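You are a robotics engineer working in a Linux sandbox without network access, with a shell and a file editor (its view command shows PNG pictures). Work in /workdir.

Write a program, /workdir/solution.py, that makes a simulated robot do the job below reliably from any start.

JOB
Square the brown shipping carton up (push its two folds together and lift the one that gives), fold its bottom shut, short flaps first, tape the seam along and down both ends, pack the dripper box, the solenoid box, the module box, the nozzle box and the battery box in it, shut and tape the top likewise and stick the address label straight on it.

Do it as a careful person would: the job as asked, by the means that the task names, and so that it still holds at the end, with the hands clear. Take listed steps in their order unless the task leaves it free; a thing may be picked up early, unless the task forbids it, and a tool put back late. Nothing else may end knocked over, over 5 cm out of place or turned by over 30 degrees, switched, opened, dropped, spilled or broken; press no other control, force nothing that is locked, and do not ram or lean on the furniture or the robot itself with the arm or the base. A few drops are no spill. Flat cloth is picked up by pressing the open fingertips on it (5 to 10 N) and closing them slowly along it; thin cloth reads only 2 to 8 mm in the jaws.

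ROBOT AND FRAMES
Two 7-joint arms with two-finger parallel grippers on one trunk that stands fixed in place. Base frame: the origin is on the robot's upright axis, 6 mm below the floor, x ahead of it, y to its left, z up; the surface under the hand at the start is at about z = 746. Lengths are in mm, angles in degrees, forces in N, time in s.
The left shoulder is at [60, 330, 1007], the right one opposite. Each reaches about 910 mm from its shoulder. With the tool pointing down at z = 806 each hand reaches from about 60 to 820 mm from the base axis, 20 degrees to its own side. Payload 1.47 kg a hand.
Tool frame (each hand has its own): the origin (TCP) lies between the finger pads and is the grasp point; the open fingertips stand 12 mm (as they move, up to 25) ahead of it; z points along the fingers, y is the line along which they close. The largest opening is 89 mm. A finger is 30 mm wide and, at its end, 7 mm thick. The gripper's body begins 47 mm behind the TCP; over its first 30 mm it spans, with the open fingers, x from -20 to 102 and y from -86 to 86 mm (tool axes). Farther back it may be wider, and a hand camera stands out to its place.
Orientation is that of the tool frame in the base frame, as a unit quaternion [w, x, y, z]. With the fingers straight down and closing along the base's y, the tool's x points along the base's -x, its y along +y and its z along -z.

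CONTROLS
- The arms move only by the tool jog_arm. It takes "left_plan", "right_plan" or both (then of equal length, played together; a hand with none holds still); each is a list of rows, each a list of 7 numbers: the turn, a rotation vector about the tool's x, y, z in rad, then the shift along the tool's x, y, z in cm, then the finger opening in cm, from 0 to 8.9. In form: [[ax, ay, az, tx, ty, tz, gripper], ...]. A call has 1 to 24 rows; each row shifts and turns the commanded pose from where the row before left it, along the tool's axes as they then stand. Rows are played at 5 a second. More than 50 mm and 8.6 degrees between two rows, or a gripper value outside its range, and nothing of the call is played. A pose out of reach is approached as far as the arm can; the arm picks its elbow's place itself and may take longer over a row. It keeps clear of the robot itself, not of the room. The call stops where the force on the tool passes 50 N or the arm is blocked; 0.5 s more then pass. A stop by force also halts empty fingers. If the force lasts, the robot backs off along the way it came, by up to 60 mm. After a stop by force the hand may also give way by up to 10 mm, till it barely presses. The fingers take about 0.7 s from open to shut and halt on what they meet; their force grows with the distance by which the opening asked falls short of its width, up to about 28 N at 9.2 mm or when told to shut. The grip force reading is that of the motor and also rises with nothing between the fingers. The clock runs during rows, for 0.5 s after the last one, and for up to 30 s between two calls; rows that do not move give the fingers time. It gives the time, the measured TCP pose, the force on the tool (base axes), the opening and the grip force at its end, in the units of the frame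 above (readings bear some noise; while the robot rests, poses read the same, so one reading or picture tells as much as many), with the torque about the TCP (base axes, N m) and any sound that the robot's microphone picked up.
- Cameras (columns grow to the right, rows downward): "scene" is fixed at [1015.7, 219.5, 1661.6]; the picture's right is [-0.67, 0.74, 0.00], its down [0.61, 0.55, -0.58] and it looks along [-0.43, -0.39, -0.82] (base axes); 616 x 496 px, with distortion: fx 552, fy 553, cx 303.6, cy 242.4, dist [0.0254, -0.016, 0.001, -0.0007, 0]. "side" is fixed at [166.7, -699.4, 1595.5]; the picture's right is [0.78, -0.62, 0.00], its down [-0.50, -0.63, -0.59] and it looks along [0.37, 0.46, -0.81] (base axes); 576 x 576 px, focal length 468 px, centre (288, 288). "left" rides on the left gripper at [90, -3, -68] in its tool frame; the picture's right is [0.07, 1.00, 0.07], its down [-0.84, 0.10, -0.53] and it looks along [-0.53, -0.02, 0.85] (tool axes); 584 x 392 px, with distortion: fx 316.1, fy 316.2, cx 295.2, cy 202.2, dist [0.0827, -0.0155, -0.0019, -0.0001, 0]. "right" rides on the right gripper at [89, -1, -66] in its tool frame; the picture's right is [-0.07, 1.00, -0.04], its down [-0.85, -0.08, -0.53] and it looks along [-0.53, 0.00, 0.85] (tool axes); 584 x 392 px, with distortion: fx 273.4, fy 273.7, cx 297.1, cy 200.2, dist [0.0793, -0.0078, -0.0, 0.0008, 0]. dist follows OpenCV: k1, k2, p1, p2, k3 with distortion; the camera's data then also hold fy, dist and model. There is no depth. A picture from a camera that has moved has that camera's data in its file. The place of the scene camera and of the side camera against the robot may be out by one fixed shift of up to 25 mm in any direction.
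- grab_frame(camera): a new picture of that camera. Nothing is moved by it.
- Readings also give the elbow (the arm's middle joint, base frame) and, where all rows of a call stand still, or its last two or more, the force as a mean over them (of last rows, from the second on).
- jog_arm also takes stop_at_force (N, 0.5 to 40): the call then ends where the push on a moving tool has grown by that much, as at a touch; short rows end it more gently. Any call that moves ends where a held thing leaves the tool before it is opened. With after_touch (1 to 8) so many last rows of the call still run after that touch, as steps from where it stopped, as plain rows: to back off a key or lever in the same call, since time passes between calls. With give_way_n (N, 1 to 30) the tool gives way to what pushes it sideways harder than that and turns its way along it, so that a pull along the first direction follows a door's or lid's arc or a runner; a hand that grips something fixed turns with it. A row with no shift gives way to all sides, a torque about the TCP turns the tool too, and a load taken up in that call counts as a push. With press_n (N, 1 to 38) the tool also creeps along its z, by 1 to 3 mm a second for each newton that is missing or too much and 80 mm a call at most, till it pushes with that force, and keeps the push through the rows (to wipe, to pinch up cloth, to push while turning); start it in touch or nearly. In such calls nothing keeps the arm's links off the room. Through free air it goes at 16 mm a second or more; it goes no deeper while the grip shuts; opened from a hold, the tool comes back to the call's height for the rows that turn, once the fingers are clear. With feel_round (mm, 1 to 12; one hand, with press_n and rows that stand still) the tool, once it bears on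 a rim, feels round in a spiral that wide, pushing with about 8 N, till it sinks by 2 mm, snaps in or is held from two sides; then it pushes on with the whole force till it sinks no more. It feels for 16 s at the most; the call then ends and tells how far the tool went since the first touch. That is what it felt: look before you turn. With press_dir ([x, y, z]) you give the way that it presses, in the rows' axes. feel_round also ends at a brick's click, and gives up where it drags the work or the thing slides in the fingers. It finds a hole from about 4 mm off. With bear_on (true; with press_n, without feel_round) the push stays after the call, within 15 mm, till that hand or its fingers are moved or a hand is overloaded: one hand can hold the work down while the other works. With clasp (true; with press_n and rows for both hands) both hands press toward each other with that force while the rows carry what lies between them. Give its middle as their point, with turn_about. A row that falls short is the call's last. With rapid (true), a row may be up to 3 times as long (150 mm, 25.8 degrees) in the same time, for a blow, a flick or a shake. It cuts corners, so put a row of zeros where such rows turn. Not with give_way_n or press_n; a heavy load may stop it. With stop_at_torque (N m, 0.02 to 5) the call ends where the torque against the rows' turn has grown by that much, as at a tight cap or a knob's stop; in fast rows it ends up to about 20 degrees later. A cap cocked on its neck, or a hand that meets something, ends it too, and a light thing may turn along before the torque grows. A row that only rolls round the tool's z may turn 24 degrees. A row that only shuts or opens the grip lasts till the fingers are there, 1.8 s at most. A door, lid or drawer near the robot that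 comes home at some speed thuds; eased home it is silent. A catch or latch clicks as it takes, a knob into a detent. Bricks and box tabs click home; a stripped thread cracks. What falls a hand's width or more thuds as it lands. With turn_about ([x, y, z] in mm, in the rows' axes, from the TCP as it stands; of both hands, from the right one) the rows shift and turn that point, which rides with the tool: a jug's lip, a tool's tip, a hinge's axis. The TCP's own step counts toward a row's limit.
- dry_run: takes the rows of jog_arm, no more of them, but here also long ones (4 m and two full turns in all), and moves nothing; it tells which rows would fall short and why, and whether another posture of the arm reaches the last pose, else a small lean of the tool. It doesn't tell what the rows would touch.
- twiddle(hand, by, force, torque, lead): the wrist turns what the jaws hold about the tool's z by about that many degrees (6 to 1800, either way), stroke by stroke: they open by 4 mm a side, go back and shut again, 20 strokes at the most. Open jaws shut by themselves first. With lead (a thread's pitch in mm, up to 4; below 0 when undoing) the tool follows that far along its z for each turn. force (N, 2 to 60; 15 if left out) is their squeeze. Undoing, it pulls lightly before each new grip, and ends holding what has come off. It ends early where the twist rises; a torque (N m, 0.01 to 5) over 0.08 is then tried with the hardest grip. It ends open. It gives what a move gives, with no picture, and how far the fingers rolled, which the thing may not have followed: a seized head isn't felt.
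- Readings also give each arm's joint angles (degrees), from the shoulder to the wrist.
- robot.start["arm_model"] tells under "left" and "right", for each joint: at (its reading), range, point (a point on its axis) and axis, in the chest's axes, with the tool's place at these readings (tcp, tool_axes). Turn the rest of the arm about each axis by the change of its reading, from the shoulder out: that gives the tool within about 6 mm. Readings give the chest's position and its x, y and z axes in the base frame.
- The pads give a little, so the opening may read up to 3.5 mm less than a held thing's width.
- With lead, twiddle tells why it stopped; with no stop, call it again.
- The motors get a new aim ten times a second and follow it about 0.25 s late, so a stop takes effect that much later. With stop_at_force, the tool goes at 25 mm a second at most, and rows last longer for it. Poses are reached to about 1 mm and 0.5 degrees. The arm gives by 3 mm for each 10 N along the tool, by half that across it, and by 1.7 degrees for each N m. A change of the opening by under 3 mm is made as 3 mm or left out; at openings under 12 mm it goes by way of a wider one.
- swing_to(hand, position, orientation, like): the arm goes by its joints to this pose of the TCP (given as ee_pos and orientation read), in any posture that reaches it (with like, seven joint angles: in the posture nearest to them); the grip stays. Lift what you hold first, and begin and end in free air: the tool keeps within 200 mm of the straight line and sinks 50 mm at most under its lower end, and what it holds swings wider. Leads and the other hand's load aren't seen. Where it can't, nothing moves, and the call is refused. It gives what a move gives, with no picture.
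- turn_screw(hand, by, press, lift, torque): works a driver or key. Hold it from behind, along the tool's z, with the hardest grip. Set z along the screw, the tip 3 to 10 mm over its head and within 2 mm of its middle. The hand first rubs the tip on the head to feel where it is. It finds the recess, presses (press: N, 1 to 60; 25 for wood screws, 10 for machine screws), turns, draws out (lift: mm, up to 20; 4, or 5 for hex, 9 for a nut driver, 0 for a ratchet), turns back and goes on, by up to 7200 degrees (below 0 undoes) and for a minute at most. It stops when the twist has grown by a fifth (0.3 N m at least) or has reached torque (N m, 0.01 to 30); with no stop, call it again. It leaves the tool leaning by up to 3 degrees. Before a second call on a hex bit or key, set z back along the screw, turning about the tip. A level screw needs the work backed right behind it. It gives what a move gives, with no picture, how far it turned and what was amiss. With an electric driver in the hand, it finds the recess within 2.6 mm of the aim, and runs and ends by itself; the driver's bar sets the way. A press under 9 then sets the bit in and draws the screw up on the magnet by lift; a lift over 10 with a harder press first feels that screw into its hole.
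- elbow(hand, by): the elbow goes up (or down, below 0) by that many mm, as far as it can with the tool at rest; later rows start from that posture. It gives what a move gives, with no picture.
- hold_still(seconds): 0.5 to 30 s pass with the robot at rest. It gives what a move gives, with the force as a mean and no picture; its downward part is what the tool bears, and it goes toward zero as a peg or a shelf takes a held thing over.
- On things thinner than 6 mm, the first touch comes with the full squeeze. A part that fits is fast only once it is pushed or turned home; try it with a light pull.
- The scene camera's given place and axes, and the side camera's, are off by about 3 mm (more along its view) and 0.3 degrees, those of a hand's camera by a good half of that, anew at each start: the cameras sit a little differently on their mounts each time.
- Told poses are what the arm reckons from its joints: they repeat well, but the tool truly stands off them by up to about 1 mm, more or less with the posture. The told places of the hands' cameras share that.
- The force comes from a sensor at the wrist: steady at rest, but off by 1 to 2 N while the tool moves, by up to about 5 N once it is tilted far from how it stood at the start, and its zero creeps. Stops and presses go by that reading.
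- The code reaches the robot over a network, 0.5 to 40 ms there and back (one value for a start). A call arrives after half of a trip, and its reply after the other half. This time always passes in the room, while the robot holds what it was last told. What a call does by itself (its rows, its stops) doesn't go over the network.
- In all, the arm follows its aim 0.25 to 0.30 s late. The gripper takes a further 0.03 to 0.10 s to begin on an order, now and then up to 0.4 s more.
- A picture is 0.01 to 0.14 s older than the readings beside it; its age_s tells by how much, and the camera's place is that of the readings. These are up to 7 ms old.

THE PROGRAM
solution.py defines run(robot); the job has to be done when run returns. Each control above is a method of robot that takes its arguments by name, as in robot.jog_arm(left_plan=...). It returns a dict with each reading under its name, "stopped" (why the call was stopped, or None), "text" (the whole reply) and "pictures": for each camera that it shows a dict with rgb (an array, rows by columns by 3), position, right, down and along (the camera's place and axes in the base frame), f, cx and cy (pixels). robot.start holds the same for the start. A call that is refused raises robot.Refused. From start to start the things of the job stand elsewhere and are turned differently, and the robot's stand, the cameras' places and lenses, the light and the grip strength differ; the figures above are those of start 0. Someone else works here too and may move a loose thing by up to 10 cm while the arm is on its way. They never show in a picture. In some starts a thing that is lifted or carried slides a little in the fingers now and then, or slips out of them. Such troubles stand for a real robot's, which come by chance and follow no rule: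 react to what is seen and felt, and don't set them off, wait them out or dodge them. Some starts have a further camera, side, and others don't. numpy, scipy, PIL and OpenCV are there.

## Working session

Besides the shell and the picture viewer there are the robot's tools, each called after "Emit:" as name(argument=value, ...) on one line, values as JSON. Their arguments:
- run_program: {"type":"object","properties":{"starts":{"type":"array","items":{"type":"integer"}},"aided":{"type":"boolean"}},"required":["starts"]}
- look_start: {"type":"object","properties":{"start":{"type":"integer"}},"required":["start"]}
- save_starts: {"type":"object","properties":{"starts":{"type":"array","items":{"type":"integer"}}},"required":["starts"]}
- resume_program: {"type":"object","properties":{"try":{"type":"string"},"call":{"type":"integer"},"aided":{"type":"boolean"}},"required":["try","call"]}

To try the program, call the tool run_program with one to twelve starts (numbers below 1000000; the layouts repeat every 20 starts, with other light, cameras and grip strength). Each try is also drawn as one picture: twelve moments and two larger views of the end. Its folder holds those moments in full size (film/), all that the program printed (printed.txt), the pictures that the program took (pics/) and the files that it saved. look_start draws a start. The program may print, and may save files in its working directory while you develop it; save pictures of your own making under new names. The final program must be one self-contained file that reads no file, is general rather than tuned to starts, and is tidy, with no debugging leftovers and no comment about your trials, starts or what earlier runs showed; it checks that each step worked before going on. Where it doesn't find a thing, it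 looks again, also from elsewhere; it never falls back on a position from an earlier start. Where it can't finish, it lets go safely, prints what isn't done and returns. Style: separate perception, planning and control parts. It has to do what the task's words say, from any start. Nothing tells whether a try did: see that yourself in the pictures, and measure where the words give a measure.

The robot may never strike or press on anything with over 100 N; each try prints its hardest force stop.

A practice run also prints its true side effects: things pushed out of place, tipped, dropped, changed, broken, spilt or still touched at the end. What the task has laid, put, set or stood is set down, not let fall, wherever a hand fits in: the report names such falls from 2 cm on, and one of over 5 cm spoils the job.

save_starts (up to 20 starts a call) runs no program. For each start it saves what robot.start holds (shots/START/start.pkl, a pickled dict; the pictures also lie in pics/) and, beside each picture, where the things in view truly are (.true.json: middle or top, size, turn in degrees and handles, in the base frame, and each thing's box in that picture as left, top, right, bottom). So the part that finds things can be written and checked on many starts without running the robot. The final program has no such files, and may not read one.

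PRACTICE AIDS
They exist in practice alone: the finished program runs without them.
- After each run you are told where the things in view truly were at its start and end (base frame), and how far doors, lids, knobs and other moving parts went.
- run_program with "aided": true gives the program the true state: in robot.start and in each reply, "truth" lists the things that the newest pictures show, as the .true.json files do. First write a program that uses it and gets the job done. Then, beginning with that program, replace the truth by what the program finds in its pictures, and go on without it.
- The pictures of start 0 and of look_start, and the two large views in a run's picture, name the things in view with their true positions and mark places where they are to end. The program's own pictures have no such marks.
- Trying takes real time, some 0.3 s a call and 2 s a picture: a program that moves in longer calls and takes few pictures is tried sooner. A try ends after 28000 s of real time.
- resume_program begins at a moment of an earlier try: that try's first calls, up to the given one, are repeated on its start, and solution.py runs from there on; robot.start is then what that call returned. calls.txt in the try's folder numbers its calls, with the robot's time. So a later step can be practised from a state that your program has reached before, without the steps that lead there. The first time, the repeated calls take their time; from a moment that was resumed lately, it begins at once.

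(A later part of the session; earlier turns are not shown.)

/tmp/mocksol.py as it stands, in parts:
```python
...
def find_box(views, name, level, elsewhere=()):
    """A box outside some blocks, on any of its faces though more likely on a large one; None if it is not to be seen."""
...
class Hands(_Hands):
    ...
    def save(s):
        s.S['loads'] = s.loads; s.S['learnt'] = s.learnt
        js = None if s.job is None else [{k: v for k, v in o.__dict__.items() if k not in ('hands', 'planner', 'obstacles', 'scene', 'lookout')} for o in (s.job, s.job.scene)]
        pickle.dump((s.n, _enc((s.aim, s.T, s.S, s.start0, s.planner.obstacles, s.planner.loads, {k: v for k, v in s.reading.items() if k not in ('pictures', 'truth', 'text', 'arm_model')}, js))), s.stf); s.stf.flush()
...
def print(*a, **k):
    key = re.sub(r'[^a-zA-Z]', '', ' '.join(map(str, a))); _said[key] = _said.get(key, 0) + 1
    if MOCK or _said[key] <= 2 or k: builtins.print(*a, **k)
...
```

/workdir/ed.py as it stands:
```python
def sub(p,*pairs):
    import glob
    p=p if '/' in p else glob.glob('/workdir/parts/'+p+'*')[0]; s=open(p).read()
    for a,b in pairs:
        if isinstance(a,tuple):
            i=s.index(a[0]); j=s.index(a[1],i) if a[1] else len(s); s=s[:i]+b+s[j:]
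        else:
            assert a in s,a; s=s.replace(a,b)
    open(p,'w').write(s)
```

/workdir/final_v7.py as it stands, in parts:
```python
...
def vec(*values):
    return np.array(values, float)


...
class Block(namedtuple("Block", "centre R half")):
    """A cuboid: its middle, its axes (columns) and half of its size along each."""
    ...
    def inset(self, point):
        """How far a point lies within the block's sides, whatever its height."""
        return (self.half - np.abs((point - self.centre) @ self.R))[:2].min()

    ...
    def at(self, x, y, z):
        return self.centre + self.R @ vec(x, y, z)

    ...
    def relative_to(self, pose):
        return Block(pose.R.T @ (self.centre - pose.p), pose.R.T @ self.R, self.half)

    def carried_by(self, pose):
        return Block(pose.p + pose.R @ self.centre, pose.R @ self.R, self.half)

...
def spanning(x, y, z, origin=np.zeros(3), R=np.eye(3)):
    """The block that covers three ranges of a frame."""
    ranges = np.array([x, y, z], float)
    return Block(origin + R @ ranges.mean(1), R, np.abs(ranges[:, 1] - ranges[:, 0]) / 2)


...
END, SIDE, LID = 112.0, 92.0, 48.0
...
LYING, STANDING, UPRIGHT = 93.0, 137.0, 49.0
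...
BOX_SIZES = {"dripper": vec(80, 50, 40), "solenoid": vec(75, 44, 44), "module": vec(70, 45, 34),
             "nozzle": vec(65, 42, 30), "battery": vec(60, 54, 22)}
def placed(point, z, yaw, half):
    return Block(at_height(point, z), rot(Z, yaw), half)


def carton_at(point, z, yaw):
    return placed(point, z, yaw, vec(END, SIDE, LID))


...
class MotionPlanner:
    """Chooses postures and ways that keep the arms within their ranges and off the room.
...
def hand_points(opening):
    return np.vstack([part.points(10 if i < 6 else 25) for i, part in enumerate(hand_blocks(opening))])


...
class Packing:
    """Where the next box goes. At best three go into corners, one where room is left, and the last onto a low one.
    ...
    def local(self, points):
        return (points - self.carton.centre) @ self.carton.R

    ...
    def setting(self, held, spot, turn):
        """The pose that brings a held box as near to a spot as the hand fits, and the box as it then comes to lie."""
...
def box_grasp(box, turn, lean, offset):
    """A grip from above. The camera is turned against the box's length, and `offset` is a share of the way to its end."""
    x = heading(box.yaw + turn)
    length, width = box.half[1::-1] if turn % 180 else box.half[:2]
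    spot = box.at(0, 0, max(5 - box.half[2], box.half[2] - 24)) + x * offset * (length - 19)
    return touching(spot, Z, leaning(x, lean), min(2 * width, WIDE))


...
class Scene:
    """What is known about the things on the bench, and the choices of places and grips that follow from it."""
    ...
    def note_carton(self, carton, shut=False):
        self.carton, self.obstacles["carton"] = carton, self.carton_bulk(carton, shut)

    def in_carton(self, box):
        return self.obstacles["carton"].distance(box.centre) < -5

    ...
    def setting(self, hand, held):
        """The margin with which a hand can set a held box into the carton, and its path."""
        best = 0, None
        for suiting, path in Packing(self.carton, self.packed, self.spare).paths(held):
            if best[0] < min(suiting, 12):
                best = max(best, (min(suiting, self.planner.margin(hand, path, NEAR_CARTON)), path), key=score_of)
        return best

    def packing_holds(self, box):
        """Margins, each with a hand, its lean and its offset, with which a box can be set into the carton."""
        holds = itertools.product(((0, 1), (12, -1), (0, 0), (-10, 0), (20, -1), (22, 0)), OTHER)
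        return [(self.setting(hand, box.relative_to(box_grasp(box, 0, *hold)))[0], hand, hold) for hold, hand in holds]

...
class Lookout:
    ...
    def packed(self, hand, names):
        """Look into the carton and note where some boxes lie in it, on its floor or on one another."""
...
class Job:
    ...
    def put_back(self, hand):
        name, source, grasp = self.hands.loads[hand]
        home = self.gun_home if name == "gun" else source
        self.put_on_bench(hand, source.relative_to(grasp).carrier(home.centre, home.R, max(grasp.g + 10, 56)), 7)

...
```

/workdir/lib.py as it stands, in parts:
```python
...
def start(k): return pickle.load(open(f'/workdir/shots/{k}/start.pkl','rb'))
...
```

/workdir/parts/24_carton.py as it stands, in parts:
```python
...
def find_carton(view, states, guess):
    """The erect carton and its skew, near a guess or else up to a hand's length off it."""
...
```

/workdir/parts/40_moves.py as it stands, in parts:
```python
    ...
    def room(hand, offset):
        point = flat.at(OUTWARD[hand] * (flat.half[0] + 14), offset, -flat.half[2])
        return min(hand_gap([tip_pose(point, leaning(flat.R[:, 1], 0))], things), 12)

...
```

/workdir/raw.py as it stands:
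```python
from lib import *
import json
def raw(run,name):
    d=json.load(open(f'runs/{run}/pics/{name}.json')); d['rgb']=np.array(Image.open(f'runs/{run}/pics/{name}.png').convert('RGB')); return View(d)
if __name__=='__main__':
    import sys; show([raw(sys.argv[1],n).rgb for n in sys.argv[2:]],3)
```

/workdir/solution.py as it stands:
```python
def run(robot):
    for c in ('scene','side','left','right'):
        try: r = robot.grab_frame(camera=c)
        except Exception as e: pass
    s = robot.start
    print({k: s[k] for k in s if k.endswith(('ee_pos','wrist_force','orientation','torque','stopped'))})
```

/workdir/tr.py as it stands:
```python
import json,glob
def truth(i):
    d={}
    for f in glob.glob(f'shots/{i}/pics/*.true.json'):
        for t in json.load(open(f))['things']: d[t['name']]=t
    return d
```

Emit:
resume_program(try="106_start508", call=342)

```text
start 508: the program ran to its end; ended at 611 s after 4 calls; force stops 0; side effects: pk battery is still touched; pk carton front top is still touched; picture: runs/107_start508/film.png
truly, at the start (base frame, mm): brown shipping carton middle [402.0, -223.0, 744.0], turned -90.0 degrees; dripper box middle [397.0, -36.0, 762.0], turned -75.0 degrees; brown shipping carton inside top [362.0, -223.0, 836.0], turned -90.0 degrees; solenoid box middle [263.0, 177.0, 764.0], turned -81.0 degrees; module box middle [379.0, 106.0, 759.0], turned 105.0 degrees; nozzle box middle [462.0, 29.0, 757.0], turned 81.0 degrees; battery box middle [359.0, 256.0, 753.0], turned -169.0 degrees; address label middle [620.0, 95.0, 818.0], turned -100.0 degrees; label feeder middle [646.0, 91.0, 780.0], turned -100.0 degrees; brown shipping carton back wall middle [401.0, -403.0, 754.0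], turned to 178.0 degrees (shut 90.0, open 0.0); brown shipping carton left wall middle [402.0, -203.0, 751.0], turned to 2.0 degrees (shut 90.0, open 0.0); brown shipping carton left top flap middle [489.0, -203.0, 751.0], turned to 0.0 degrees (shut 90.0, open 0.0); brown shipping carton back top flap middle [492.0, -403.0, 754.0], turned to 0.0 degrees (shut 90.0, open 0.0); brown shipping carton front top flap middle [493.0, -223.0, 744.0], turned to 0.0 degrees (shut 90.0, open 0.0); brown shipping carton left bottom flap middle [314.0, -202.0, 751.0], turned to 0.0 degrees (shut 90.0, open 0.0); brown shipping carton back bottom flap middle [310.0, -402.0, 754.0], turned to 0.0 degrees (shut 90.0, open 0.0)
truly, at the end (base frame, mm): brown shipping carton middle [543.0, -228.0, 790.0], turned -81.0 degrees; dripper box middle [503.0, -179.0, 770.0], turned 96.0 degrees; brown shipping carton inside top [453.0, -242.0, 750.0], turned -81.0 degrees; solenoid box middle [422.0, -184.0, 772.0], turned 99.0 degrees; module box middle [520.0, -294.0, 767.0], turned 100.0 degrees; nozzle box middle [443.0, -267.0, 765.0], turned 99.0 degrees; battery box middle [499.0, -178.0, 907.0], turned 99.0 degrees; address label middle [620.0, 95.0, 818.0], turned -100.0 degrees; brown shipping carton front top flap middle [544.0, -228.0, 881.0], turned to -0.7 degrees (shut 90.0, open 0.0); brown shipping carton left top flap middle [434.0, -132.0, 877.0], turned to 0.3 degrees (shut 90.0, open 0.0); brown shipping carton back top flap middle [363.0, -256.0, 881.0], turned to 1.1 degrees (shut 90.0, open 0.0); brown shipping carton left wall middle [434.0, -132.0, 790.0], turned to 90.1 degrees (shut 90.0, open 0.0); brown shipping carton right top flap middle [470.0, -352.0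, 877.0], turned to 0.0 degrees (shut 90.0, open 0.0); brown shipping carton left bottom flap middle [442.0, -177.0, 748.0], turned to 89.9 degrees (shut 90.0, open 0.0); brown shipping carton front bottom flap middle [498.0, -235.0, 744.0], turned to 90.1 degrees (shut 90.0, open 0.0); brown shipping carton back wall middle [362.0, -256.0, 790.0], turned to 89.9 degrees (shut 90.0, open 0.0)
truly, parts that move: brown shipping carton back wall turns from 90 (shut) to 0 (open) degrees: 178 at the start, 45 to 178 on the way, 89.9 at the end; brown shipping carton left wall turns from 90 (shut) to 0 (open) degrees: 2 at the start, 2 to 135 on the way, 90.1 at the end; brown shipping carton left top flap turns from 90 (shut) to 0 (open) degrees: 0 at the start, 0 to 0.3 on the way, 0.3 at the end; brown shipping carton back top flap turns from 90 (shut) to 0 (open) degrees: 0 at the start, -0.1 to 3 on the way, 1.1 at the end; brown shipping carton front top flap turns from 90 (shut) to 0 (open) degrees: 0 at the start, -0.7 to 2.1 on the way, -0.7 at the end; brown shipping carton left bottom flap turns from 90 (shut) to 0 (open) degrees: 0 at the start, 0 to 115.7 on the way, 89.9 at the end; brown shipping carton back bottom flap turns from 90 (shut) to 0 (open) degrees: 0 at the start, -1.2 to 90.3 on the way, 90.1 at the end; brown shipping carton front bottom flap turns from 90 (shut) to 0 (open) degrees: 0 at the start, 0 to 90.3 on the way, 90.1 at the end
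{'stopped': "stopped in row 9 (left hand): the force on the tool changed by as much as was asked; the commanded pose now lies on the row's line, as far along as the tool got", 'left_ee_pos': [493.7, -191.8, 922.3], 'left_orientation': [-0.173, 0.743, -0.629, 0.146], 'left_wrist_force': [-0.2, 0.1, -0.3], 'left_torque': [-0.03, 0.0, -0.02], 'right_ee_pos': [410.6, -450.7, 1096.9], 'right_orientation': [0.001, 0.706, 0.708, 0.001], 'right_wrist_force': [-0.1, 0.2, 0.3], 'right_torque': [-0.04, -0.02, 0.01]}
```

```bash
cd /workdir && ls runs/107_start508/pics | grep png | tail; python3 - <<'E'
from PIL import Image
import numpy as np, glob
fs=sorted(glob.glob('runs/107_start508/pics/*.png'))[-4:]
print(fs)
ims=[np.array(Image.open(f).convert('RGB').resize((584,440))) for f in fs]
Image.fromarray(np.vstack([np.hstack(ims[:2]),np.hstack(ims[2:])])).save('v/chk107.png')
E
grep -n "def hand_blocks" -A16 parts/10_geometry.py; grep -n "END\b.*=\|STANDING.*=\|SHORT_HINGE.*=" parts/10_geometry.py; cat lib.py | head -20
```

```text
387_scene.png
388_side.png
389_left.png
390_right.png
['runs/107_start508/pics/387_scene.png', 'runs/107_start508/pics/388_side.png', 'runs/107_start508/pics/389_left.png', 'runs/107_start508/pics/390_right.png']
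188:def hand_blocks(opening):
189-    """The gripper in the tool's frame: tips, fingers, links, knuckles, then body, plug, camera and wrist."""
190-    tip, inner, outer = tip_reach(opening), opening / 2, 52 + 0.38 * opening
191-    steps = ((inner + 7, (tip - 9, tip)), (inner + 13, (-47, tip - 9)), (inner + 21, (-47, tip - 42)),
192-             (inner + 32, (-55, tip - 50)), (outer, (-80, -33 - opening * .2)))
193-    jaws = [spanning((-15, 15), (side * inner, side * y), z) for y, z in steps for side in (-1, 1)]
194-    return jaws + [spanning((-23, 23), (-51, 51), (-155, -47)), spanning((-57, 37), (-20, 20), (-119, -83)),
195-                   spanning((73, 110), (-13, 13), (-100, -66)), spanning((-38, 38), (-38, 38), (-295, -119))]
196-
197-
198-# The carton's frame lies in the middle of its four walls: x along the seam, from left to right, z up.
199-END, SIDE, LID = 112.0, 92.0, 48.0
200-FLAP, SHORT_HINGE, LONG_HINGE = 90.0, 42.0, 46.0
201-LYING, STANDING, UPRIGHT = 93.0, 137.0, 49.0
202-FLAT_HALF, TAPE = vec(201, 137, 6), 24.0
203-
204-# The tape gun's frame, as it lies: x along the handle toward the roller, z down.
199:END, SIDE, LID = 112.0, 92.0, 48.0
200:FLAP, SHORT_HINGE, LONG_HINGE = 90.0, 42.0, 46.0
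201:LYING, STANDING, UPRIGHT = 93.0, 137.0, 49.0
211:LABEL_HALF, FEEDER_HALF, LABEL_BEND = vec(57, 45.5, 0.2), vec(59, 60, 37.5), 38.0
import glob, pickle
exec(''.join(open(f).read() for f in sorted(glob.glob('/workdir/parts/*.py'))))
_vi=View.__init__; View.__init__=lambda s,p,l=None:_vi(s,p,{'bench':vec(.15,.24)} if l is None else l)
np.set_printoptions(precision=1, suppress=True, linewidth=200)
def start(k): return pickle.load(open(f'/workdir/shots/{k}/start.pkl','rb'))
from PIL import Image
def pic(run,n,cam): 
    x=pickle.load(open(glob.glob(f'/workdir/runs/{run:03d}_*/p{n:04d}_{cam}.pkl')[0],'rb')); return View(x[0]),x[1],x[2]
def ortho(v,O,a,b,ra,rb,res=.25,grid=20):
    A=np.arange(*ra,res); B=np.arange(*rb,res)
    im=v.sample(O+A[None,:,None]*a+B[:,None,None]*b,v.rgb).copy()
    if grid:
        o=im.copy()
        for x in range(math.ceil(ra[0]/grid)*grid,int(ra[1]),grid): k=int((x-ra[0])/res); cv2.line(o,(k,0),(k,len(B)),(0,255,255),1); cv2.putText(im,str(x),(k+2,12),0,.4,(255,255,0)); cv2.putText(o,str(x),(k+2,12),0,.4,(255,255,0))
        for x in range(math.ceil(rb[0]/grid)*grid,int(rb[1]),grid): k=int((x-rb[0])/res); cv2.line(o,(0,k),(len(A),k),(0,255,255),1); cv2.putText(im,str(x),(2,k-2),0,.4,(255,255,0)); cv2.putText(o,str(x),(2,k-2),0,.4,(255,255,0))
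        im=(im*.7+o*.3).astype(np.uint8)
    return im
def show(ims,cols=3,name='a'):
    h=max(i.shape[0] for i in ims); w=max(i.shape[1] for i in ims); cols=min(cols,len(ims)); rows=-(-len(ims)//cols); W=np.zeros((h*rows,w*cols,3),np.uint8)
    for k,i in enumerate(ims): W[k//cols*h:k//cols*h+i.shape[0],k%cols*w:k%cols*w+i.shape[1]]=i if i.ndim==3 else i[...,None]
```

View /workdir/v/chk107.png

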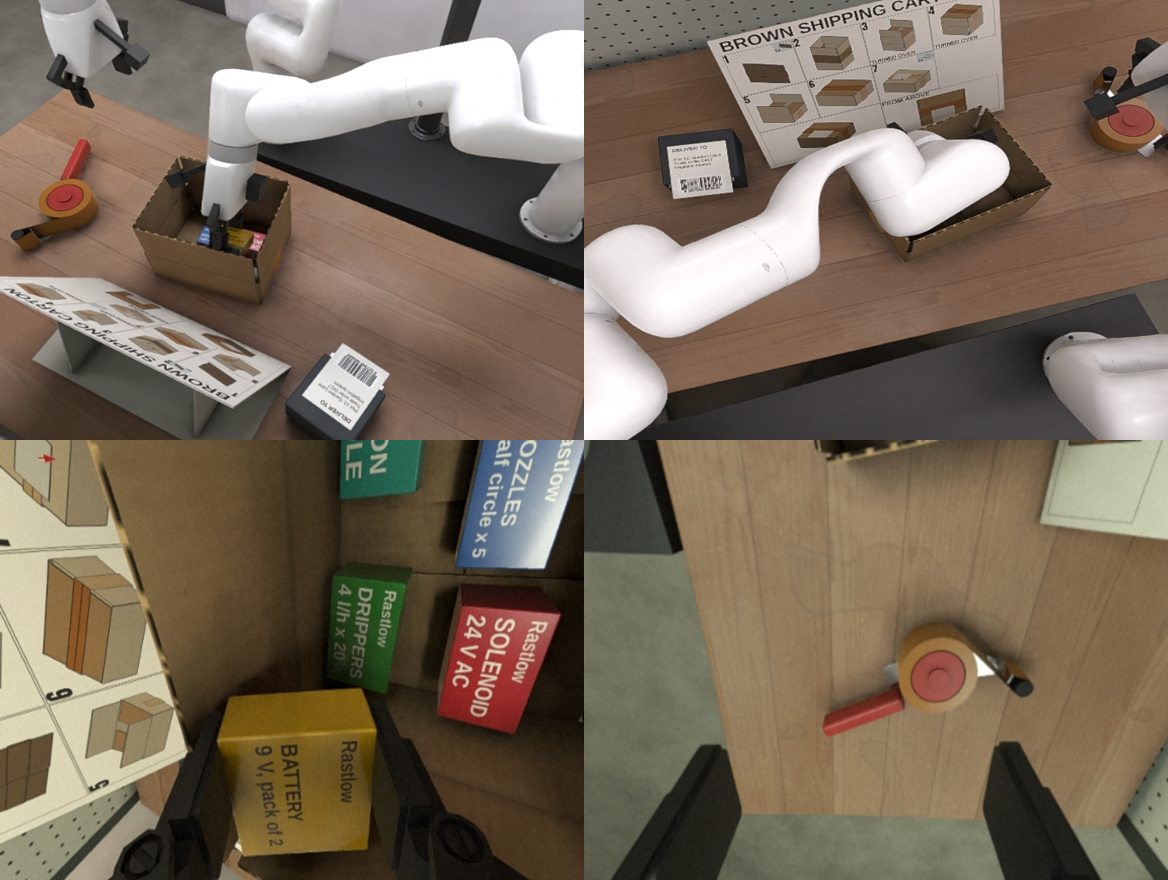

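```bash
cd /workdir && cp final_v7.py solution.py && cat > t_across.py <<'E'
from lib import *
carton=carton_at(vec(0,0),49,0)
P=Packing(carton,{},0)
for name,size in BOX_SIZES.items():
    box=Block(vec(0,0,size[2]/2),np.eye(3),size/2)
    print(name)
    for hold in ((0, 1), (12, -1), (0, 0), (-10, 0), (20, -1), (22, 0)):
        held=box.relative_to(box_grasp(box,0,*hold)); o=[]
        for y in (0,8,18,28,33,40,46,53,60):
            pose,b=P.setting(held,vec(-40,y,P.FLOOR),0)
            h=P.local(pose.p+hand_points(round(pose.g-9))@pose.R.T); h=h[h[:,2]<STANDING+6]
            o.append(f'{y}:{h[:,1].max():.0f}/{h[:,1].min():.0f}')
        print('  ',hold,*o)
# the pose that touched
from scipy.spatial.transform import Rotation as Ro
q=[-0.173, 0.743, -0.629, 0.146]; R=Ro.from_quat(q[1:]+q[:1]).as_matrix(); c=carton_at(vec(452.5,-242),790,-81.2)
h=(vec(493.7,-191.8,922.3)+hand_points(53)@R.T-c.centre)@c.R
print('touch: battery',(vec(499,-178,907)-c.centre)@c.R)
for z in range(110,200,6):
    m=(h[:,2]>=z)&(h[:,2]<z+6)
    if m.any(): print(z,h[m,1].max().round(1),end='; ')
E
python3 t_across.py
```

```text
dripper
   (0, 1) 0:70/-70 8:72/-71 18:73/-72 28:73/-73 33:73/-77 40:75/-78 46:76/-79 53:78/-80 60:85/-73
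   (12, -1) 0:70/-70 8:72/-71 18:73/-73 28:74/-74 33:74/-78 40:76/-80 46:77/-81 53:78/-82 60:85/-75
   (0, 0) 0:70/-70 8:72/-71 18:73/-72 28:73/-73 33:73/-77 40:75/-78 46:76/-79 53:78/-80 60:85/-73
   (-10, 0) 0:70/-70 8:72/-71 18:73/-73 28:74/-74 33:74/-78 40:75/-80 46:77/-81 53:78/-82 60:85/-75
   (20, -1) 0:70/-70 8:72/-71 18:74/-73 28:74/-74 33:75/-77 40:76/-79 46:78/-80 53:79/-81 60:86/-74
   (22, 0) 0:70/-70 8:72/-71 18:74/-73 28:75/-74 33:75/-77 40:77/-79 46:78/-80 53:80/-81 60:87/-74
solenoid
   (0, 1) 0:68/-68 8:69/-69 18:70/-70 28:70/-74 33:70/-78 40:72/-80 46:73/-81 53:74/-82 60:81/-75
   (12, -1) 0:68/-68 8:69/-70 18:70/-71 28:71/-74 33:71/-79 40:72/-81 46:74/-83 53:75/-84 60:82/-77
   (0, 0) 0:68/-68 8:69/-69 18:70/-70 28:70/-74 33:70/-78 40:72/-80 46:73/-81 53:74/-82 60:81/-75
   (-10, 0) 0:68/-68 8:69/-70 18:70/-71 28:71/-74 33:70/-79 40:72/-81 46:73/-83 53:75/-84 60:82/-77
   (20, -1) 0:68/-68 8:70/-70 18:71/-71 28:71/-73 33:71/-79 40:73/-81 46:75/-82 53:76/-83 60:83/-76
   (22, 0) 0:68/-68 8:70/-70 18:71/-71 28:72/-72 33:72/-78 40:73/-80 46:75/-82 53:77/-83 60:84/-76
module
   (0, 1) 0:68/-68 8:70/-69 18:72/-69 28:73/-72 33:74/-75 40:76/-76 46:77/-77 53:79/-78 60:86/-71
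   (12, -1) 0:68/-68 8:70/-69 18:72/-70 28:74/-73 33:74/-76 40:76/-78 46:78/-79 53:80/-80 60:87/-73
   (0, 0) 0:68/-68 8:70/-69 18:72/-69 28:73/-72 33:74/-75 40:76/-76 46:77/-77 53:79/-78 60:86/-71
   (-10, 0) 0:68/-68 8:70/-69 18:72/-70 28:74/-73 33:74/-76 40:76/-78 46:78/-79 53:80/-80 60:87/-73
   (20, -1) 0:68/-68 8:71/-69 18:73/-70 28:74/-72 33:75/-76 40:77/-77 46:79/-78 53:81/-79 60:88/-72
   (22, 0) 0:68/-68 8:71/-69 18:73/-70 28:75/-72 33:75/-75 40:77/-77 46:79/-78 53:81/-78 60:88/-71
nozzle
   (0, 1) 0:67/-67 8:70/-67 18:72/-67 28:73/-71 33:74/-74 40:76/-75 46:78/-76 53:80/-76 60:87/-69
   (12, -1) 0:67/-67 8:70/-68 18:72/-68 28:74/-72 33:74/-75 40:77/-76 46:79/-77 53:81/-78 60:88/-71
   (0, 0) 0:67/-67 8:70/-67 18:72/-67 28:73/-71 33:74/-74 40:76/-75 46:78/-76 53:80/-76 60:87/-69
   (-10, 0) 0:67/-67 8:70/-68 18:72/-68 28:74/-72 33:74/-75 40:77/-76 46:78/-77 53:81/-78 60:88/-71
   (20, -1) 0:67/-67 8:70/-68 18:72/-68 28:74/-71 33:75/-74 40:78/-76 46:80/-76 53:82/-77 60:89/-70
   (22, 0) 0:67/-67 8:70/-68 18:73/-68 28:75/-71 33:75/-74 40:78/-75 46:80/-76 53:82/-77 60:89/-70
battery
   (0, 1) 0:72/-72 8:74/-72 18:76/-71 28:78/-71 33:78/-73 40:80/-74 46:82/-75 53:84/-76 60:91/-69
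   (12, -1) 0:72/-72 8:74/-72 18:76/-72 28:78/-72 33:78/-74 40:81/-76 46:82/-77 53:84/-77 60:91/-70
   (0, 0) 0:72/-72 8:74/-72 18:76/-71 28:78/-71 33:78/-73 40:80/-74 46:82/-75 53:84/-76 60:91/-69
   (-10, 0) 0:72/-72 8:74/-72 18:76/-72 28:78/-71 33:78/-74 40:80/-76 46:82/-77 53:84/-77 60:91/-70
   (20, -1) 0:72/-72 8:74/-72 18:77/-72 28:79/-72 33:79/-74 40:82/-75 46:83/-76 53:85/-77 60:92/-70
   (22, 0) 0:72/-72 8:74/-72 18:77/-72 28:79/-72 33:79/-74 40:82/-75 46:84/-75 53:86/-76 60:93/-69
touch: battery [-56.1  55.7 117. ]
110 21.2; 116 27.0; 122 88.7; 128 78.4; 134 90.1; 140 86.2; 146 76.6; 152 82.4; 158 78.6; 164 76.4; 170 82.7; 176 78.6; 182 89.0; 188 73.6; 194 82.9; 
```

```bash
cd /workdir && cat parts/*.py | cmp - final_v7.py && python3 - <<'E'
from ed import sub
sub('40',("list(packed.values()), END - 10 - spare","list(packed.values()), vec(END - 10 - spare, SIDE - 7 - spare / 2)"),
("""        along = hand[hand[:, 2] < STANDING + 6, 0]
        back = self.carton.R[:, 0] * np.clip(0, -self.room - along.min(), self.room - along.max())
""","""        within = hand[hand[:, 2] < STANDING + 6, :2]
        back = self.carton.R[:, :2] @ (np.maximum(0, -self.room - within.min(0)) + np.minimum(0, self.room - within.max(0)))
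"""))
sub('45',("a box is to stay from the end flaps","the hand is to stay from the flaps when packing"))
sub('60',('''    def bring_in(self, name):
        """Set a box into the carton, unless it has slipped into it."""
        hands, scene = self.hands, self.scene
        if hands.loads:
            scene.spare += 2.5
            with contextlib.suppress(Failed):
                self.lookout.packed(next(iter(hands.loads)), scene.packed)
        elif not scene.in_carton(scene.obstacles[name]):
''','''    def review_packed(self, hand):
        with contextlib.suppress(Failed):
            self.lookout.packed(hand, self.scene.packed)

    def reconsider(self, hand):
        """Allow more room for a box that has not come to stand. If its grip does not suit then, put it back to be taken anew."""
        _, box, grasp = self.hands.loads[hand]
        self.scene.spare += 2.5
        self.review_packed(hand)
        if self.scene.setting(hand, box.relative_to(grasp))[0] <= 0:
            self.put_back(hand)
            self.review_packed(hand)

    def bring_in(self, name):
        """Set a box into the carton, unless it has slipped into it."""
        hands, scene = self.hands, self.scene
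        for hand in list(hands.loads):
            self.reconsider(hand)
        if not hands.loads and not scene.in_carton(scene.obstacles[name]):
'''))
E
awk '/def load\(/,/def check/' parts/50_control.py | head -40
cat > t_room.py <<'E'
"""t_room.py seed n: packs with random holds and settling noise; tells how much room the last boxes have"""
from lib import *
import sys,time
rng=np.random.default_rng(int(sys.argv[1])); S=start(0); level=740
def new(x,y,yaw):
    sc=Scene(MotionPlanner(S)); sc.level=level
    sc.obstacles['bench']=spanning((200,1000),(-900,500),(0,level)); sc.note_carton(carton_at(vec(x,y),level+UPRIGHT,yaw)); return sc
def bx(n): return placed(vec(400,200,0),level+BOX_SIZES[n][2]/2,0,BOX_SIZES[n]/2)
if sys.argv[1]=='0':
  for c,bs in [((453,-242,-81),[(503,-179,96),(422,-184,99),(520,-294,100),(443,-267,99)]),((485,-228,-81),[(532,-159,-81),(547,-250,-79),(425,-185,99),(491,-286,100)]),((512,-199,-89),[(573,-136,-89),(500,-137,94),(564,-255,93),(493,-241,-89)])]:
    sc=new(*c)
    for n,b in zip(BOX_SIZES,bs): sc.packed[n]=placed(vec(*b),level+7+BOX_SIZES[n][2]/2,b[2],BOX_SIZES[n]/2)
    for sc.spare in (0,2.5,5): print(c,sc.spare,[f'{h[0]}{m:.0f}' for m,h,_ in sc.packing_holds(bx('battery'))],flush=True)
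for k in range(int(sys.argv[2])):
    u=rng.uniform(); sc=new(rng.uniform(440,530),-123-137*u,-86+6*u+rng.normal(0,2)); o=[]; t=time.time()
    for n in BOX_SIZES:
        box=bx(n); box=box._replace(half=box.half*rng.uniform(.96,1.06)); H=sc.packing_holds(box); best=max(m for m,*_ in H)
        good=[h for h in H if h[0]>=min(best,10) and h[0]>0]; o.append(f'{best:.0f}x{len(good)}')
        if not good: break
        _,hand,hold=good[min(rng.geometric(.45)-1,len(good)-1)]; held=box.relative_to(box_grasp(box,0,*hold))
        c=held.carried_by(sc.setting(hand,held)[1][1]).centre; l=(c-sc.carton.centre)@sc.carton.R
        under=max([b.top for b in sc.packed.values() if b.inset(c)>0],default=level+7)
        l[:2]+=rng.normal(0,3,2)+(0,np.sign(l[1])*(box.half[2]*.4+3.5)); l[1]=np.clip(l[1],box.half[1]-88,88-box.half[1])
        sc.packed[n]=placed(sc.carton.at(*l),under+box.half[2],sc.carton.yaw+rng.normal(0,3),box.half); o[-1]+=f'({l[0]:.0f},{l[1]:.0f}{"^" if under>level+8 else ""})'
    print(*o,f'{time.time()-t:.0f}s',flush=True)
E
(timeout 520 python3 t_room.py 0 40 > /tmp/r0.txt 2>&1 & timeout 520 python3 t_room.py 1 40 > /tmp/r1.txt 2>&1; wait); cat /tmp/r0.txt /tmp/r1.txt | tr -d "'"
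```

```text
    def load(self, hand, name, balls):
        """Note that a hand has gripped one of the obstacles; balls in the tool's frame cover it from now on."""
        self.loads[hand] = Load(name, self.planner.obstacles.pop(name), opened(self.aim[hand], self.width(hand)))
        self.planner.loads[hand] = balls

    def unload(self, hand):
        """Note that what a hand held now lies under it."""
        name, source, grasp = self.loads.pop(hand)
        now = source.relative_to(grasp).carried_by(self.pose(hand))
        self.planner.obstacles[name] = Block(at_height(now.centre, source.centre[2]), rot(Z, now.yaw - source.yaw) @ source.R, source.half)
        self.planner.loads[hand] = None

    def check(self, trouble):
Traceback (most recent call last):
  File "/workdir/t_room.py", line 13, in <module>
    for sc.spare in (0,2.5,5): print(c,sc.spare,[f{h[0]}{m:.0f} for m,h,_ in sc.packing_holds(bx(battery))],flush=True)
                                                                               ~~~~~~~~~~~~~~~~^^^^^^^^^^^^^^^
  File "<string>", line 1615, in packing_holds
  File "<string>", line 1607, in setting
  File "<string>", line 1377, in paths
  File "<string>", line 1352, in floor_spots
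ValueError: The truth value of an array with more than one element is ambiguous. Use a.any() or a.all()
Traceback (most recent call last):
  File "/workdir/t_room.py", line 17, in <module>
    box=bx(n); box=box._replace(half=box.half*rng.uniform(.96,1.06)); H=sc.packing_holds(box); best=max(m for m,*_ in H)
                                                                        ~~~~~~~~~~~~~~~~^^^^^
  File "<string>", line 1615, in packing_holds
  File "<string>", line 1607, in setting
  File "<string>", line 1377, in paths
  File "<string>", line 1352, in floor_spots
ValueError: The truth value of an array with more than one element is ambiguous. Use a.any() or a.all()
```

```bash
cd /workdir && python3 - <<'E'
from ed import sub
sub('40',("self.room - 3 - half[0]","self.room[0] - 3 - half[0]"))
E
grep -n "self.room" parts/40_moves.py
(timeout 500 python3 t_room.py 0 30 > /tmp/r0.txt 2>&1 & timeout 500 python3 t_room.py 1 30 > /tmp/r1.txt 2>&1; wait); cat /tmp/r0.txt /tmp/r1.txt | tr -d "'"
```

```text
365:        self.carton, self.boxes, self.room = carton, list(packed.values()), vec(END - 10 - spare, SIDE - 7 - spare / 2)
372:        taken, corner = [np.sign(self.local(box.centre)[0]) for box in self.boxes], self.room[0] - 3 - half[0]
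393:        back = self.carton.R[:, :2] @ (np.maximum(0, -self.room - within.min(0)) + np.minimum(0, self.room - within.max(0)))
(453, -242, -81) 0 [l13, r20, l20, r20, l13, r20, l13, r20, l20, r20, l20, r20]
(453, -242, -81) 2.5 [l12, r20, l20, r20, l12, r20, l12, r20, l20, r20, l20, r20]
(453, -242, -81) 5 [l11, r20, l20, r20, l11, r20, l11, r20, l20, r20, l20, r20]
(485, -228, -81) 0 [l13, r17, l10, r10, l13, r17, l13, r17, l10, r17, l9, r13]
(485, -228, -81) 2.5 [l13, r17, l10, r10, l12, r17, l13, r17, l7, r17, l7, r8]
(485, -228, -81) 5 [l13, r17, l7, r7, l8, r17, l13, r17, l5, r15, l4, r4]
(512, -199, -89) 0 [l13, r20, l8, r9, l10, r20, l17, r20, l20, r20, l20, r20]
(512, -199, -89) 2.5 [l13, r20, l4, r4, l10, r20, l17, r20, l20, r20, l20, r20]
(512, -199, -89) 5 [l14, r20, l0, r0, l10, r20, l17, r20, l20, r20, l18, r18]
20x12(34,57) 20x11(-47,-53) 20x7(62,-55) 11x1(-43,37) 18x12(-56,38^) 8s
20x11(-57,54) 20x10(-43,-39) 20x4(47,54) 20x7(50,-21) 20x10(47,-30^) 11s
20x12(-64,59) 20x12(-57,-30) 20x11(62,57) 20x9(64,-29) 19x7(-39,53^) 9s
20x12(-53,51) 20x11(44,51) 16x9(43,-37) 10x1(-40,-36) 18x10(-51,43^) 10s
20x12(-47,57) 20x12(-59,-31) 20x8(43,-58) 20x9(37,55) 16x11(40,56^) 9s
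20x11(-44,54) 20x8(-62,-40) 20x5(63,54) 20x8(54,-32) 20x10(-45,57^) 13s
20x12(-59,56) 20x12(-49,-31) 20x9(57,55) 20x8(44,-21) 18x10(52,55^) 8s
20x10(-58,51) 20x8(51,52) 16x6(-41,-33) 11x1(39,-41) 20x8(-46,52^) 14s
20x12(-58,52) 20x12(-57,-38) 20x11(42,44) 17x10(30,-44) 19x12(50,45^) 8s
20x12(38,51) 20x10(-64,52) 11x4(63,-35) 11x1(-20,-30) 18x12(38,50^) 10s
20x12(32,44) 20x10(-64,56) 15x3(-62,-57) 10x2(16,-40) 19x12(13,47^) 8s
20x12(-59,57) 20x12(-34,-35) 20x7(59,50) 20x5(46,-44) 19x8(42,-44^) 7s
20x11(-63,50) 20x10(59,49) 15x6(-55,-31) 12x2(17,-49) 20x11(-52,54^) 8s
20x12(-33,51) 20x12(-63,-41) 20x4(65,56) 19x5(36,-56) 15x12(42,50^) 6s
20x12(-43,54) 20x12(-58,-44) 20x9(41,56) 19x11(29,-54) 18x12(39,53^) 6s
20x12(-61,57) 20x10(-33,-37) 20x5(51,51) 20x5(48,-47) 19x10(39,54^) 7s
20x12(-55,53) 20x12(62,52) 20x8(60,-51) 17x3(-37,-40) 20x10(-51,-43^) 8s
20x12(-59,52) 20x10(37,52) 12x2(28,-44) 7x1(-64,-32) 19x12(27,-44^) 8s
20x12(-41,54) 20x9(-64,-35) 20x6(68,51) 19x9(35,-38) 20x11(-44,52^) 9s
20x11(-57,54) 20x9(32,49) 14x3(-62,-32) 6x7(-60,55^) 14x3(-53,-38^) 9s
20x12(-60,47) 20x12(44,54) 18x9(34,-31) 11x1(-44,-30) 16x12(34,-36^) 6s
20x12(-57,51) 20x12(-59,-48) 20x11(62,54) 20x9(27,-28) 20x11(24,-30^) 7s
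20x11(-57,53) 20x10(-62,-50) 20x7(35,54) 20x8(40,-54) 17x12(-61,52^) 10s
20x12(-32,53) 20x9(46,-55) 12x1(60,58) 10x2(-43,-51) 20x12(-34,55^) 9s
20x12(-58,57) 20x10(-45,-42) 20x5(46,-53) 20x6(31,29) 19x12(-53,53^) 9s
20x12(-53,52) 20x12(-49,-39) 20x9(62,55) 20x8(61,-34) 19x10(44,46^) 6s
20x11(-56,52) 20x9(36,59) 18x7(59,-33) 14x3(-17,-46) 19x9(-55,45^) 13s
20x12(-35,55) 20x10(-28,-41) 20x3(57,57) 20x2(59,-25) 19x11(58,53^) 7s
20x12(-57,50) 20x12(-63,-39) 20x11(58,52) 20x11(55,-32) 20x10(53,48^) 6s
20x12(-59,53) 20x12(62,54) 15x6(27,-32) 9x2(-41,-58) 18x10(-58,52^) 7s
20x11(-55,51) 20x10(-61,-41) 20x7(64,54) 20x8(40,-55) 15x9(58,50^) 12s
20x12(-61,59) 20x12(-67,-33) 20x11(62,51) 20x9(25,-31) 19x12(59,49^) 9s
20x10(-59,54) 20x9(-61,-42) 20x7(66,53) 20x6(25,-34) 18x9(27,-36^) 15s
20x12(-59,55) 20x12(-62,-31) 19x8(58,55) 20x9(30,-29) 19x12(35,-33^) 10s
20x12(-62,55) 20x12(-37,-50) 20x7(57,55) 20x6(47,-26) 19x8(46,-33^) 8s
20x12(-59,52) 20x12(-65,-41) 20x11(69,51) 20x12(27,-31) 20x12(25,-34^) 7s
20x12(-59,54) 20x12(-60,-35) 20x11(63,54) 20x9(26,-28) 18x12(57,51^) 9s
20x12(-59,55) 20x12(30,54) 16x7(-55,-36) 9x2(18,-55) 17x11(-55,-40^) 8s
20x12(-62,49) 20x12(-44,-42) 20x7(63,49) 20x8(45,-33) 20x11(-25,-48^) 8s
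20x12(-61,55) 20x12(-31,-34) 20x5(57,54) 20x3(60,-27) 19x8(67,-34^) 9s
20x12(-34,52) 20x12(-60,-45) 20x5(49,54) 19x9(18,-23) 19x12(19,-30^) 8s
20x12(-57,52) 20x12(-63,-43) 20x11(64,53) 20x10(57,-28) 20x8(58,56^) 9s
20x11(-53,46) 20x9(28,52) 10x2(43,-35) 6x9(-51,49^) 16x10(20,-35^) 13s
20x12(-55,55) 20x12(-55,-48) 20x11(59,55) 20x10(26,-20) 20x12(26,-26^) 6s
20x12(-60,53) 20x12(-63,-41) 20x11(67,49) 20x11(26,-19) 19x12(24,-28^) 6s
20x12(-58,53) 20x12(65,52) 19x11(-31,-38) 12x2(44,-24) 19x10(-58,55^) 7s
20x12(-51,56) 20x11(-64,-34) 20x9(66,59) 20x10(26,-24) 18x12(25,-27^) 6s
20x12(-58,55) 20x12(-59,-32) 20x11(66,53) 20x10(26,-24) 19x12(48,54^) 7s
20x12(-56,51) 20x10(-49,-45) 20x6(45,-51) 20x8(61,35) 20x10(53,38^) 9s
20x9(34,54) 20x7(-29,-50) 17x2(63,-33) 6x2(-59,28) 19x9(-60,35^) 13s
20x12(-56,56) 20x9(-59,-34) 20x7(64,59) 20x8(22,-30) 18x11(-54,50^) 11s
20x12(-61,53) 20x12(26,49) 10x3(62,-38) 8x1(-27,-53) 18x12(-61,51^) 7s
20x12(-58,55) 20x12(-58,-44) 20x11(29,-45) 16x11(32,37) 19x12(31,39^) 6s
20x9(-62,49) 20x9(-30,-53) 20x3(61,52) 15x2(58,-34) 20x7(49,-36^) 13s
20x12(-46,49) 20x9(-29,-46) 20x3(61,58) 20x2(59,-22) 18x9(49,54^) 8s
20x12(-61,51) 20x12(62,52) 20x12(-34,-48) 15x2(43,-28) 19x10(-22,-46^) 6s
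20x12(-56,56) 20x12(-62,-37) 20x11(47,48) 16x10(25,-30) 18x12(21,-35^) 6s
20x12(-44,49) 20x9(58,54) 15x5(48,-28) 8x1(-24,-35) 20x11(-46,43^) 10s
20x12(-59,50) 20x9(65,50) 18x5(35,-35) 9x1(-40,-45) 19x10(-42,52^) 10s
20x12(-59,54) 20x9(-32,-45) 20x3(61,52) 16x3(61,-32) 20x8(-44,57^) 10s
```

```bash
cd /workdir && cat > t_508.py <<'E'
from raw import *
S=start(0); level=741
sc=Scene(MotionPlanner(S)); sc.level=level
sc.obstacles['bench']=spanning((200,1000),(-900,500),(0,level)); sc.note_carton(carton_at(vec(453,-242),level+UPRIGHT,-81))
def bx(n): return placed(vec(400,200,0),level+BOX_SIZES[n][2]/2,0,BOX_SIZES[n]/2)
for p in ('367_right','390_left','395_left','401_left'):
    v=raw('106_start508',p); f=find_carton(v,('open',),sc.carton); print(p,f and (f[0].centre,round(f[0].yaw,1),f[1]))
    if not f: continue
    sc.note_carton(f[0]); floor=sc.carton.centre[2]+Packing.FLOOR
    for n in list(BOX_SIZES)[:4]:
        b=find_box([v],n,floor,[]); print('  ',n,b and (b.centre,round(b.yaw),2*b.half))
        if b: sc.packed[n]=b
    for sc.spare in (0,2.5): print('  ',sc.spare,*[f'{h[0]}{m:.0f}' for m,h,_ in sc.packing_holds(bx('battery'))])
b=find_box([raw('106_start508',p) for p in ('369_left','371_left')],'battery',level,[]); print(b.centre,b.yaw,2*b.half)
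for sc.spare in (0,2.5): print('  ',sc.spare,*[f'{h[0]}{m:.0f}' for m,h,_ in sc.packing_holds(b)])
E
python3 t_508.py; awk '/def margin\(self, hand/,/def pairing/' parts/30_planning.py; awk '/def rate\(/,/def margin/' parts/30_planning.py;  awk '/def clearance\(/,/^$/' parts/30_planning.py; sed -n 76,100p parts/30_planning.py
```

```text
367_right (array([ 455.9, -240.8,  790. ]), -80.6, np.float64(0.3230635189938108))
   dripper (array([ 504. , -176.5,  767.9]), 95, array([79.7, 49.8, 39.8]))
   solenoid (array([ 421.5, -181.6,  770.9]), 100, array([78.1, 45.8, 45.8]))
   module (array([ 521.3, -294.8,  764.7]), 100, array([68.7, 44.2, 33.4]))
   nozzle (array([ 442.7, -265. ,  763.2]), 99, array([66. , 42.6, 30.4]))
   0 l13 r19 l18 r19 l13 r19 l16 r19 l19 r19 l19 r19
   2.5 l13 r19 l18 r19 l13 r19 l14 r19 l19 r19 l19 r19
390_left (array([ 457. , -242.4,  790. ]), -80.9, np.float64(1.626739955305866))
   dripper (array([ 505.6, -181.4,  767. ]), 98, array([75.8, 47.4, 37.9]))
   solenoid (array([ 424.6, -196.4,  786.8]), 8, array([45.5, 45.5, 77.6]))
   module (array([ 523.6, -297.8,  764.5]), 99, array([67.8, 43.6, 32.9]))
   nozzle (array([ 444.7, -267.2,  763.1]), 100, array([65.4, 42.3, 30.2]))
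   0 l0 r19 l16 r19 l0 r19 l13 r19 l19 r19 l19 r19
   2.5 l0 r19 l17 r19 l0 r19 l11 r19 l19 r19 l19 r19
395_left (array([ 457.6, -244.4,  790. ]), -80.9, np.float64(2.7891108697416804))
   dripper (array([ 505.3, -183.1,  766.7]), 98, array([74.8, 46.8, 37.4]))
   solenoid (array([ 424.9, -197.1,  786.7]), 9, array([45.4, 45.4, 77.4]))
   module (array([ 523.7, -297.4,  764.5]), 99, array([68.1, 43.8, 33.1]))
   nozzle (array([ 444.6, -268.2,  763.1]), 99, array([65.5, 42.3, 30.2]))
   0 l0 r19 l15 r19 l0 r19 l13 r19 l19 r19 l19 r19
   2.5 l0 r19 l16 r19 l0 r19 l11 r19 l19 r19 l19 r19
401_left (array([ 457. , -244.7,  790. ]), -80.2, np.float64(2.4452951263622076))
   dripper (array([ 505.6, -181.8,  766.9]), 98, array([75.7, 47.3, 37.8]))
   solenoid (array([ 424.7, -197.4,  786.4]), 8, array([45.1, 45.1, 76.9]))
   module (array([ 523.7, -297.1,  764.7]), 98, array([68.7, 44.2, 33.4]))
   nozzle (array([ 444.7, -267.8,  763.2]), 97, array([66. , 42.6, 30.5]))
   0 l0 r19 l17 r19 l0 r19 l13 r19 l19 r19 l19 r19
   2.5 l0 r19 l17 r19 l0 r19 l11 r19 l19 r19 l19 r19
[360.8 256.7 752.3] 11.175088548795497 [61.7 55.5 22.6]
   0 l0 r19 l17 r19 l0 r19 l12 r19 l19 r19 l19 r19
   2.5 l0 r19 l17 r19 l0 r19 l10 r19 l19 r19 l19 r19
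    def margin(self, hand, path, touched=()):
        """How safely an arm could play a path in its best posture."""
        return max(self.best_trails(hand, path, self.arms[hand].rest, None, touched)[1], default=0)

    def rate(self, hand, starts, rows, other=None, touched=()):
        """Score the rows as played from each starting posture; above zero means safe."""
        arm = self.arms[hand]
        trail, good = arm.follow(starts, rows)
        score = np.full(len(starts), -1e3)
        if good.any():
            q = trail[good]
            gap = self.clearance(hand, q, rows[-1].g, None if other and other.late else other, touched).min(1)
            gap = np.minimum(gap, self.clearance(hand, q[:, -1], rows[-1].g, other, touched))
            slack = np.minimum(q - arm.limits[:, 0], arm.limits[:, 1] - q).min((1, 2))
            jump = np.abs(np.diff(np.concatenate([starts[good, None], q], 1), axis=1)).max((1, 2))
            bend = q[..., 3].min(1)
            score[good] = np.min([gap, 1.5 * (slack - 4), 2.5 * (26 - jump), bend - 32], 0)
        return score, trail

    def straight_way(self, hand, q, here, path, other, beside, touched):
        """Poses that lead from here to the start of a path without a change of posture, or None."""
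        for rise in (None, 0, 90):
            top = max(here.p[2], path[0].p[2]) + (rise or 0)
            way = [pose._replace(p=at_height(pose.p, top)) for pose in (here, path[0]) if rise is not None] + path[:1]
            score, trail = self.rate(hand, q[None], self.rows(way, here), other)
            if score[0] > 10 and np.abs(np.diff(trail[0], axis=0, prepend=q[None])).max() < 15:
                return way if self.rate(hand, trail[:, -1], self.rows(path), beside, touched)[0][0] > 10 else None
        return None

    def joint_way(self, hand, start, goal, opening, other):
        """Postures that lead from start to goal by straight moves of the joints, or None."""
        arm = self.arms[hand]
        ends = self.clearance(hand, np.array([start, goal]), opening, other)

        def clear(a, b, gap_a, gap_b):
            t = np.linspace(0, 1, 25)
            q = a[..., None, :] + (b - a)[..., None, :] * t[:, None]
            wanted = np.minimum(20, np.minimum(gap_a - 2 + 60 * t, gap_b - 2 + 60 * (1 - t)))
            return (self.clearance(hand, q, opening, other) >= wanted).all(-1)

        if ends[1] < min(12, self.clearance(hand, goal, opening) - 1):
            return None
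        if clear(start, goal, *ends):
            return [goal]
        random = np.random.default_rng(0)
        for spread in (15, 30, 50, 80):
            via = start + (goal - start) * random.uniform(0, 1, (120, 1)) + random.normal(0, spread, (120, 7))
            via = np.clip(via, arm.limits[:, 0] + 8, arm.limits[:, 1] - 8)
            via = via[(self.clearance(hand, via, opening, other) > 25) & (via[:, 3] > 40)]
            if len(via):
                via = via[clear(start, via, ends[0], 99) & clear(via, goal, 99, ends[1])]
            if len(via):
                length = np.linalg.norm(via - start, axis=1) + np.linalg.norm(via - goal, axis=1)
                return [via[length.argmin()], goal]
        return None

    def best_trails(self, hand, path, near, other=None, touched=()):
        """The series of postures in which a path can be played, the best first, with their scores."""
        arm = self.arms[hand]
        starts = arm.postures(path[0], near)
        if not len(starts):
            return [], []
        score, trail = self.rate(hand, starts, self.rows(path), other, touched)
        elbow = arm.forward(trail)[2][..., 3, 2].min(1) - arm.shoulder[2]
        merit = np.minimum(score, 25) + elbow / 25 - np.abs(starts - near)[:, :6].sum(1) / 45
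        order = [i for i in np.argsort(-merit) if score[i] > 0]
        return trail[order], score[order]

    def expected_bulk(self, hand, path, near, touched):
        """The room that an arm will most likely take up on a path."""
        trails = self.best_trails(hand, path, near, None, touched)[0]
        return self.bulk(hand, trails[0], path[-1].g) if len(trails) else None

    def pairing(self, holding, working, near, touched):
        """The margin, and the right arm's bulk, with which it works while the left stays at the end of its path."""
        ends, scores = self.best_trails(LEFT, holding, self.arms[LEFT].rest, None, touched)
        best = 0, None
        for trail, score in zip(*self.best_trails(RIGHT, working, near, None, touched)) if len(ends) else ():
            if min(score, 18) > best[0]:
                bulk = Bulk(*self.arms[RIGHT].balls(trail, 0, self.loads[RIGHT]), late=True)
                margin = min(score, np.minimum(scores, self.clearance(LEFT, ends[:, -1], 0, bulk, touched)).max())
                best = max(best, (margin, bulk), key=score_of)
        return best

    def margin(self, hand, path, touched=()):
    def clearance(self, hand, q, opening, other=None, touched=()):
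        arm, links = self.arms[hand], len(Arm.ARM_RADII)
        centres, radii = arm.balls(q, opening, self.loads[hand])
        gap = arm.self_clearance(centres, radii)
        for theirs in [] if other is None else other.centres:
            apart = distance.cdist(centres.reshape(-1, 3), theirs).reshape(centres.shape[:-1] + (len(theirs),))
            if OTHER[hand] in touched:
                apart[..., links:, links:] = np.inf
            gap = np.minimum(gap, (apart - radii[:, None] - other.radii).min((-1, -2)))
        for name, block in self.obstacles.items():
            count = links if name in touched else None
            gap = np.minimum(gap, (block.distance(centres[..., :count, :]) - radii[:count]).min(-1))
        return gap

                        upper * .8 + shoulder * .2, at_elbow, elbow - 25 * axes[..., 3, :],
                        at_elbow * .6 + (wrist - 210 * along) * .4, wrist - 275 * along, wrist - 185 * along,
                        at_wrist - 95 * along, at_wrist, wrist, p - 270 * R[..., 2]], -2)
        fingers = [(0, side * (opening / 2 + 4), tip_reach(opening) - back, 13) for side in (-1, 1) for back in (14, 38)]
        knuckles = [(0, side * (40 + opening * .38), -46 - opening * .2, 13) for side in (-1, 1)]
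        local = np.vstack([self.HAND_BALLS, knuckles, fingers] + ([] if load is None else [load]))
        hand = p[..., None, :] + local[:, :3] @ np.swapaxes(R, -1, -2)
        return np.concatenate([arm, hand], -2), np.concatenate([self.ARM_RADII, local[:, 3]])

    def self_clearance(self, centres, radii):
        """Gap between the hand and the arm's own column, upper arm and forearm."""
        n = len(self.ARM_RADII)
        gaps = np.linalg.norm(centres[..., n:, None, :] - centres[..., None, :n - 4, :], axis=-1)
        gaps = (gaps - radii[n:, None] - radii[None, :n - 4]).min((-1, -2))
        offset = centres[..., n - 5:, :] - self.shoulder
        offset[..., 2] = np.maximum(offset[..., 2], 0)
        return np.minimum(gaps, (np.linalg.norm(offset, axis=-1) - radii[n - 5:] - 85).min(-1))


class Bulk(namedtuple("Bulk", "centres radii late", defaults=(False,))):
    """The balls of an arm in one or more postures; if `late`, they count only at the end of a path."""

    def padded(self, by):
        return self._replace(radii=self.radii + by)
```

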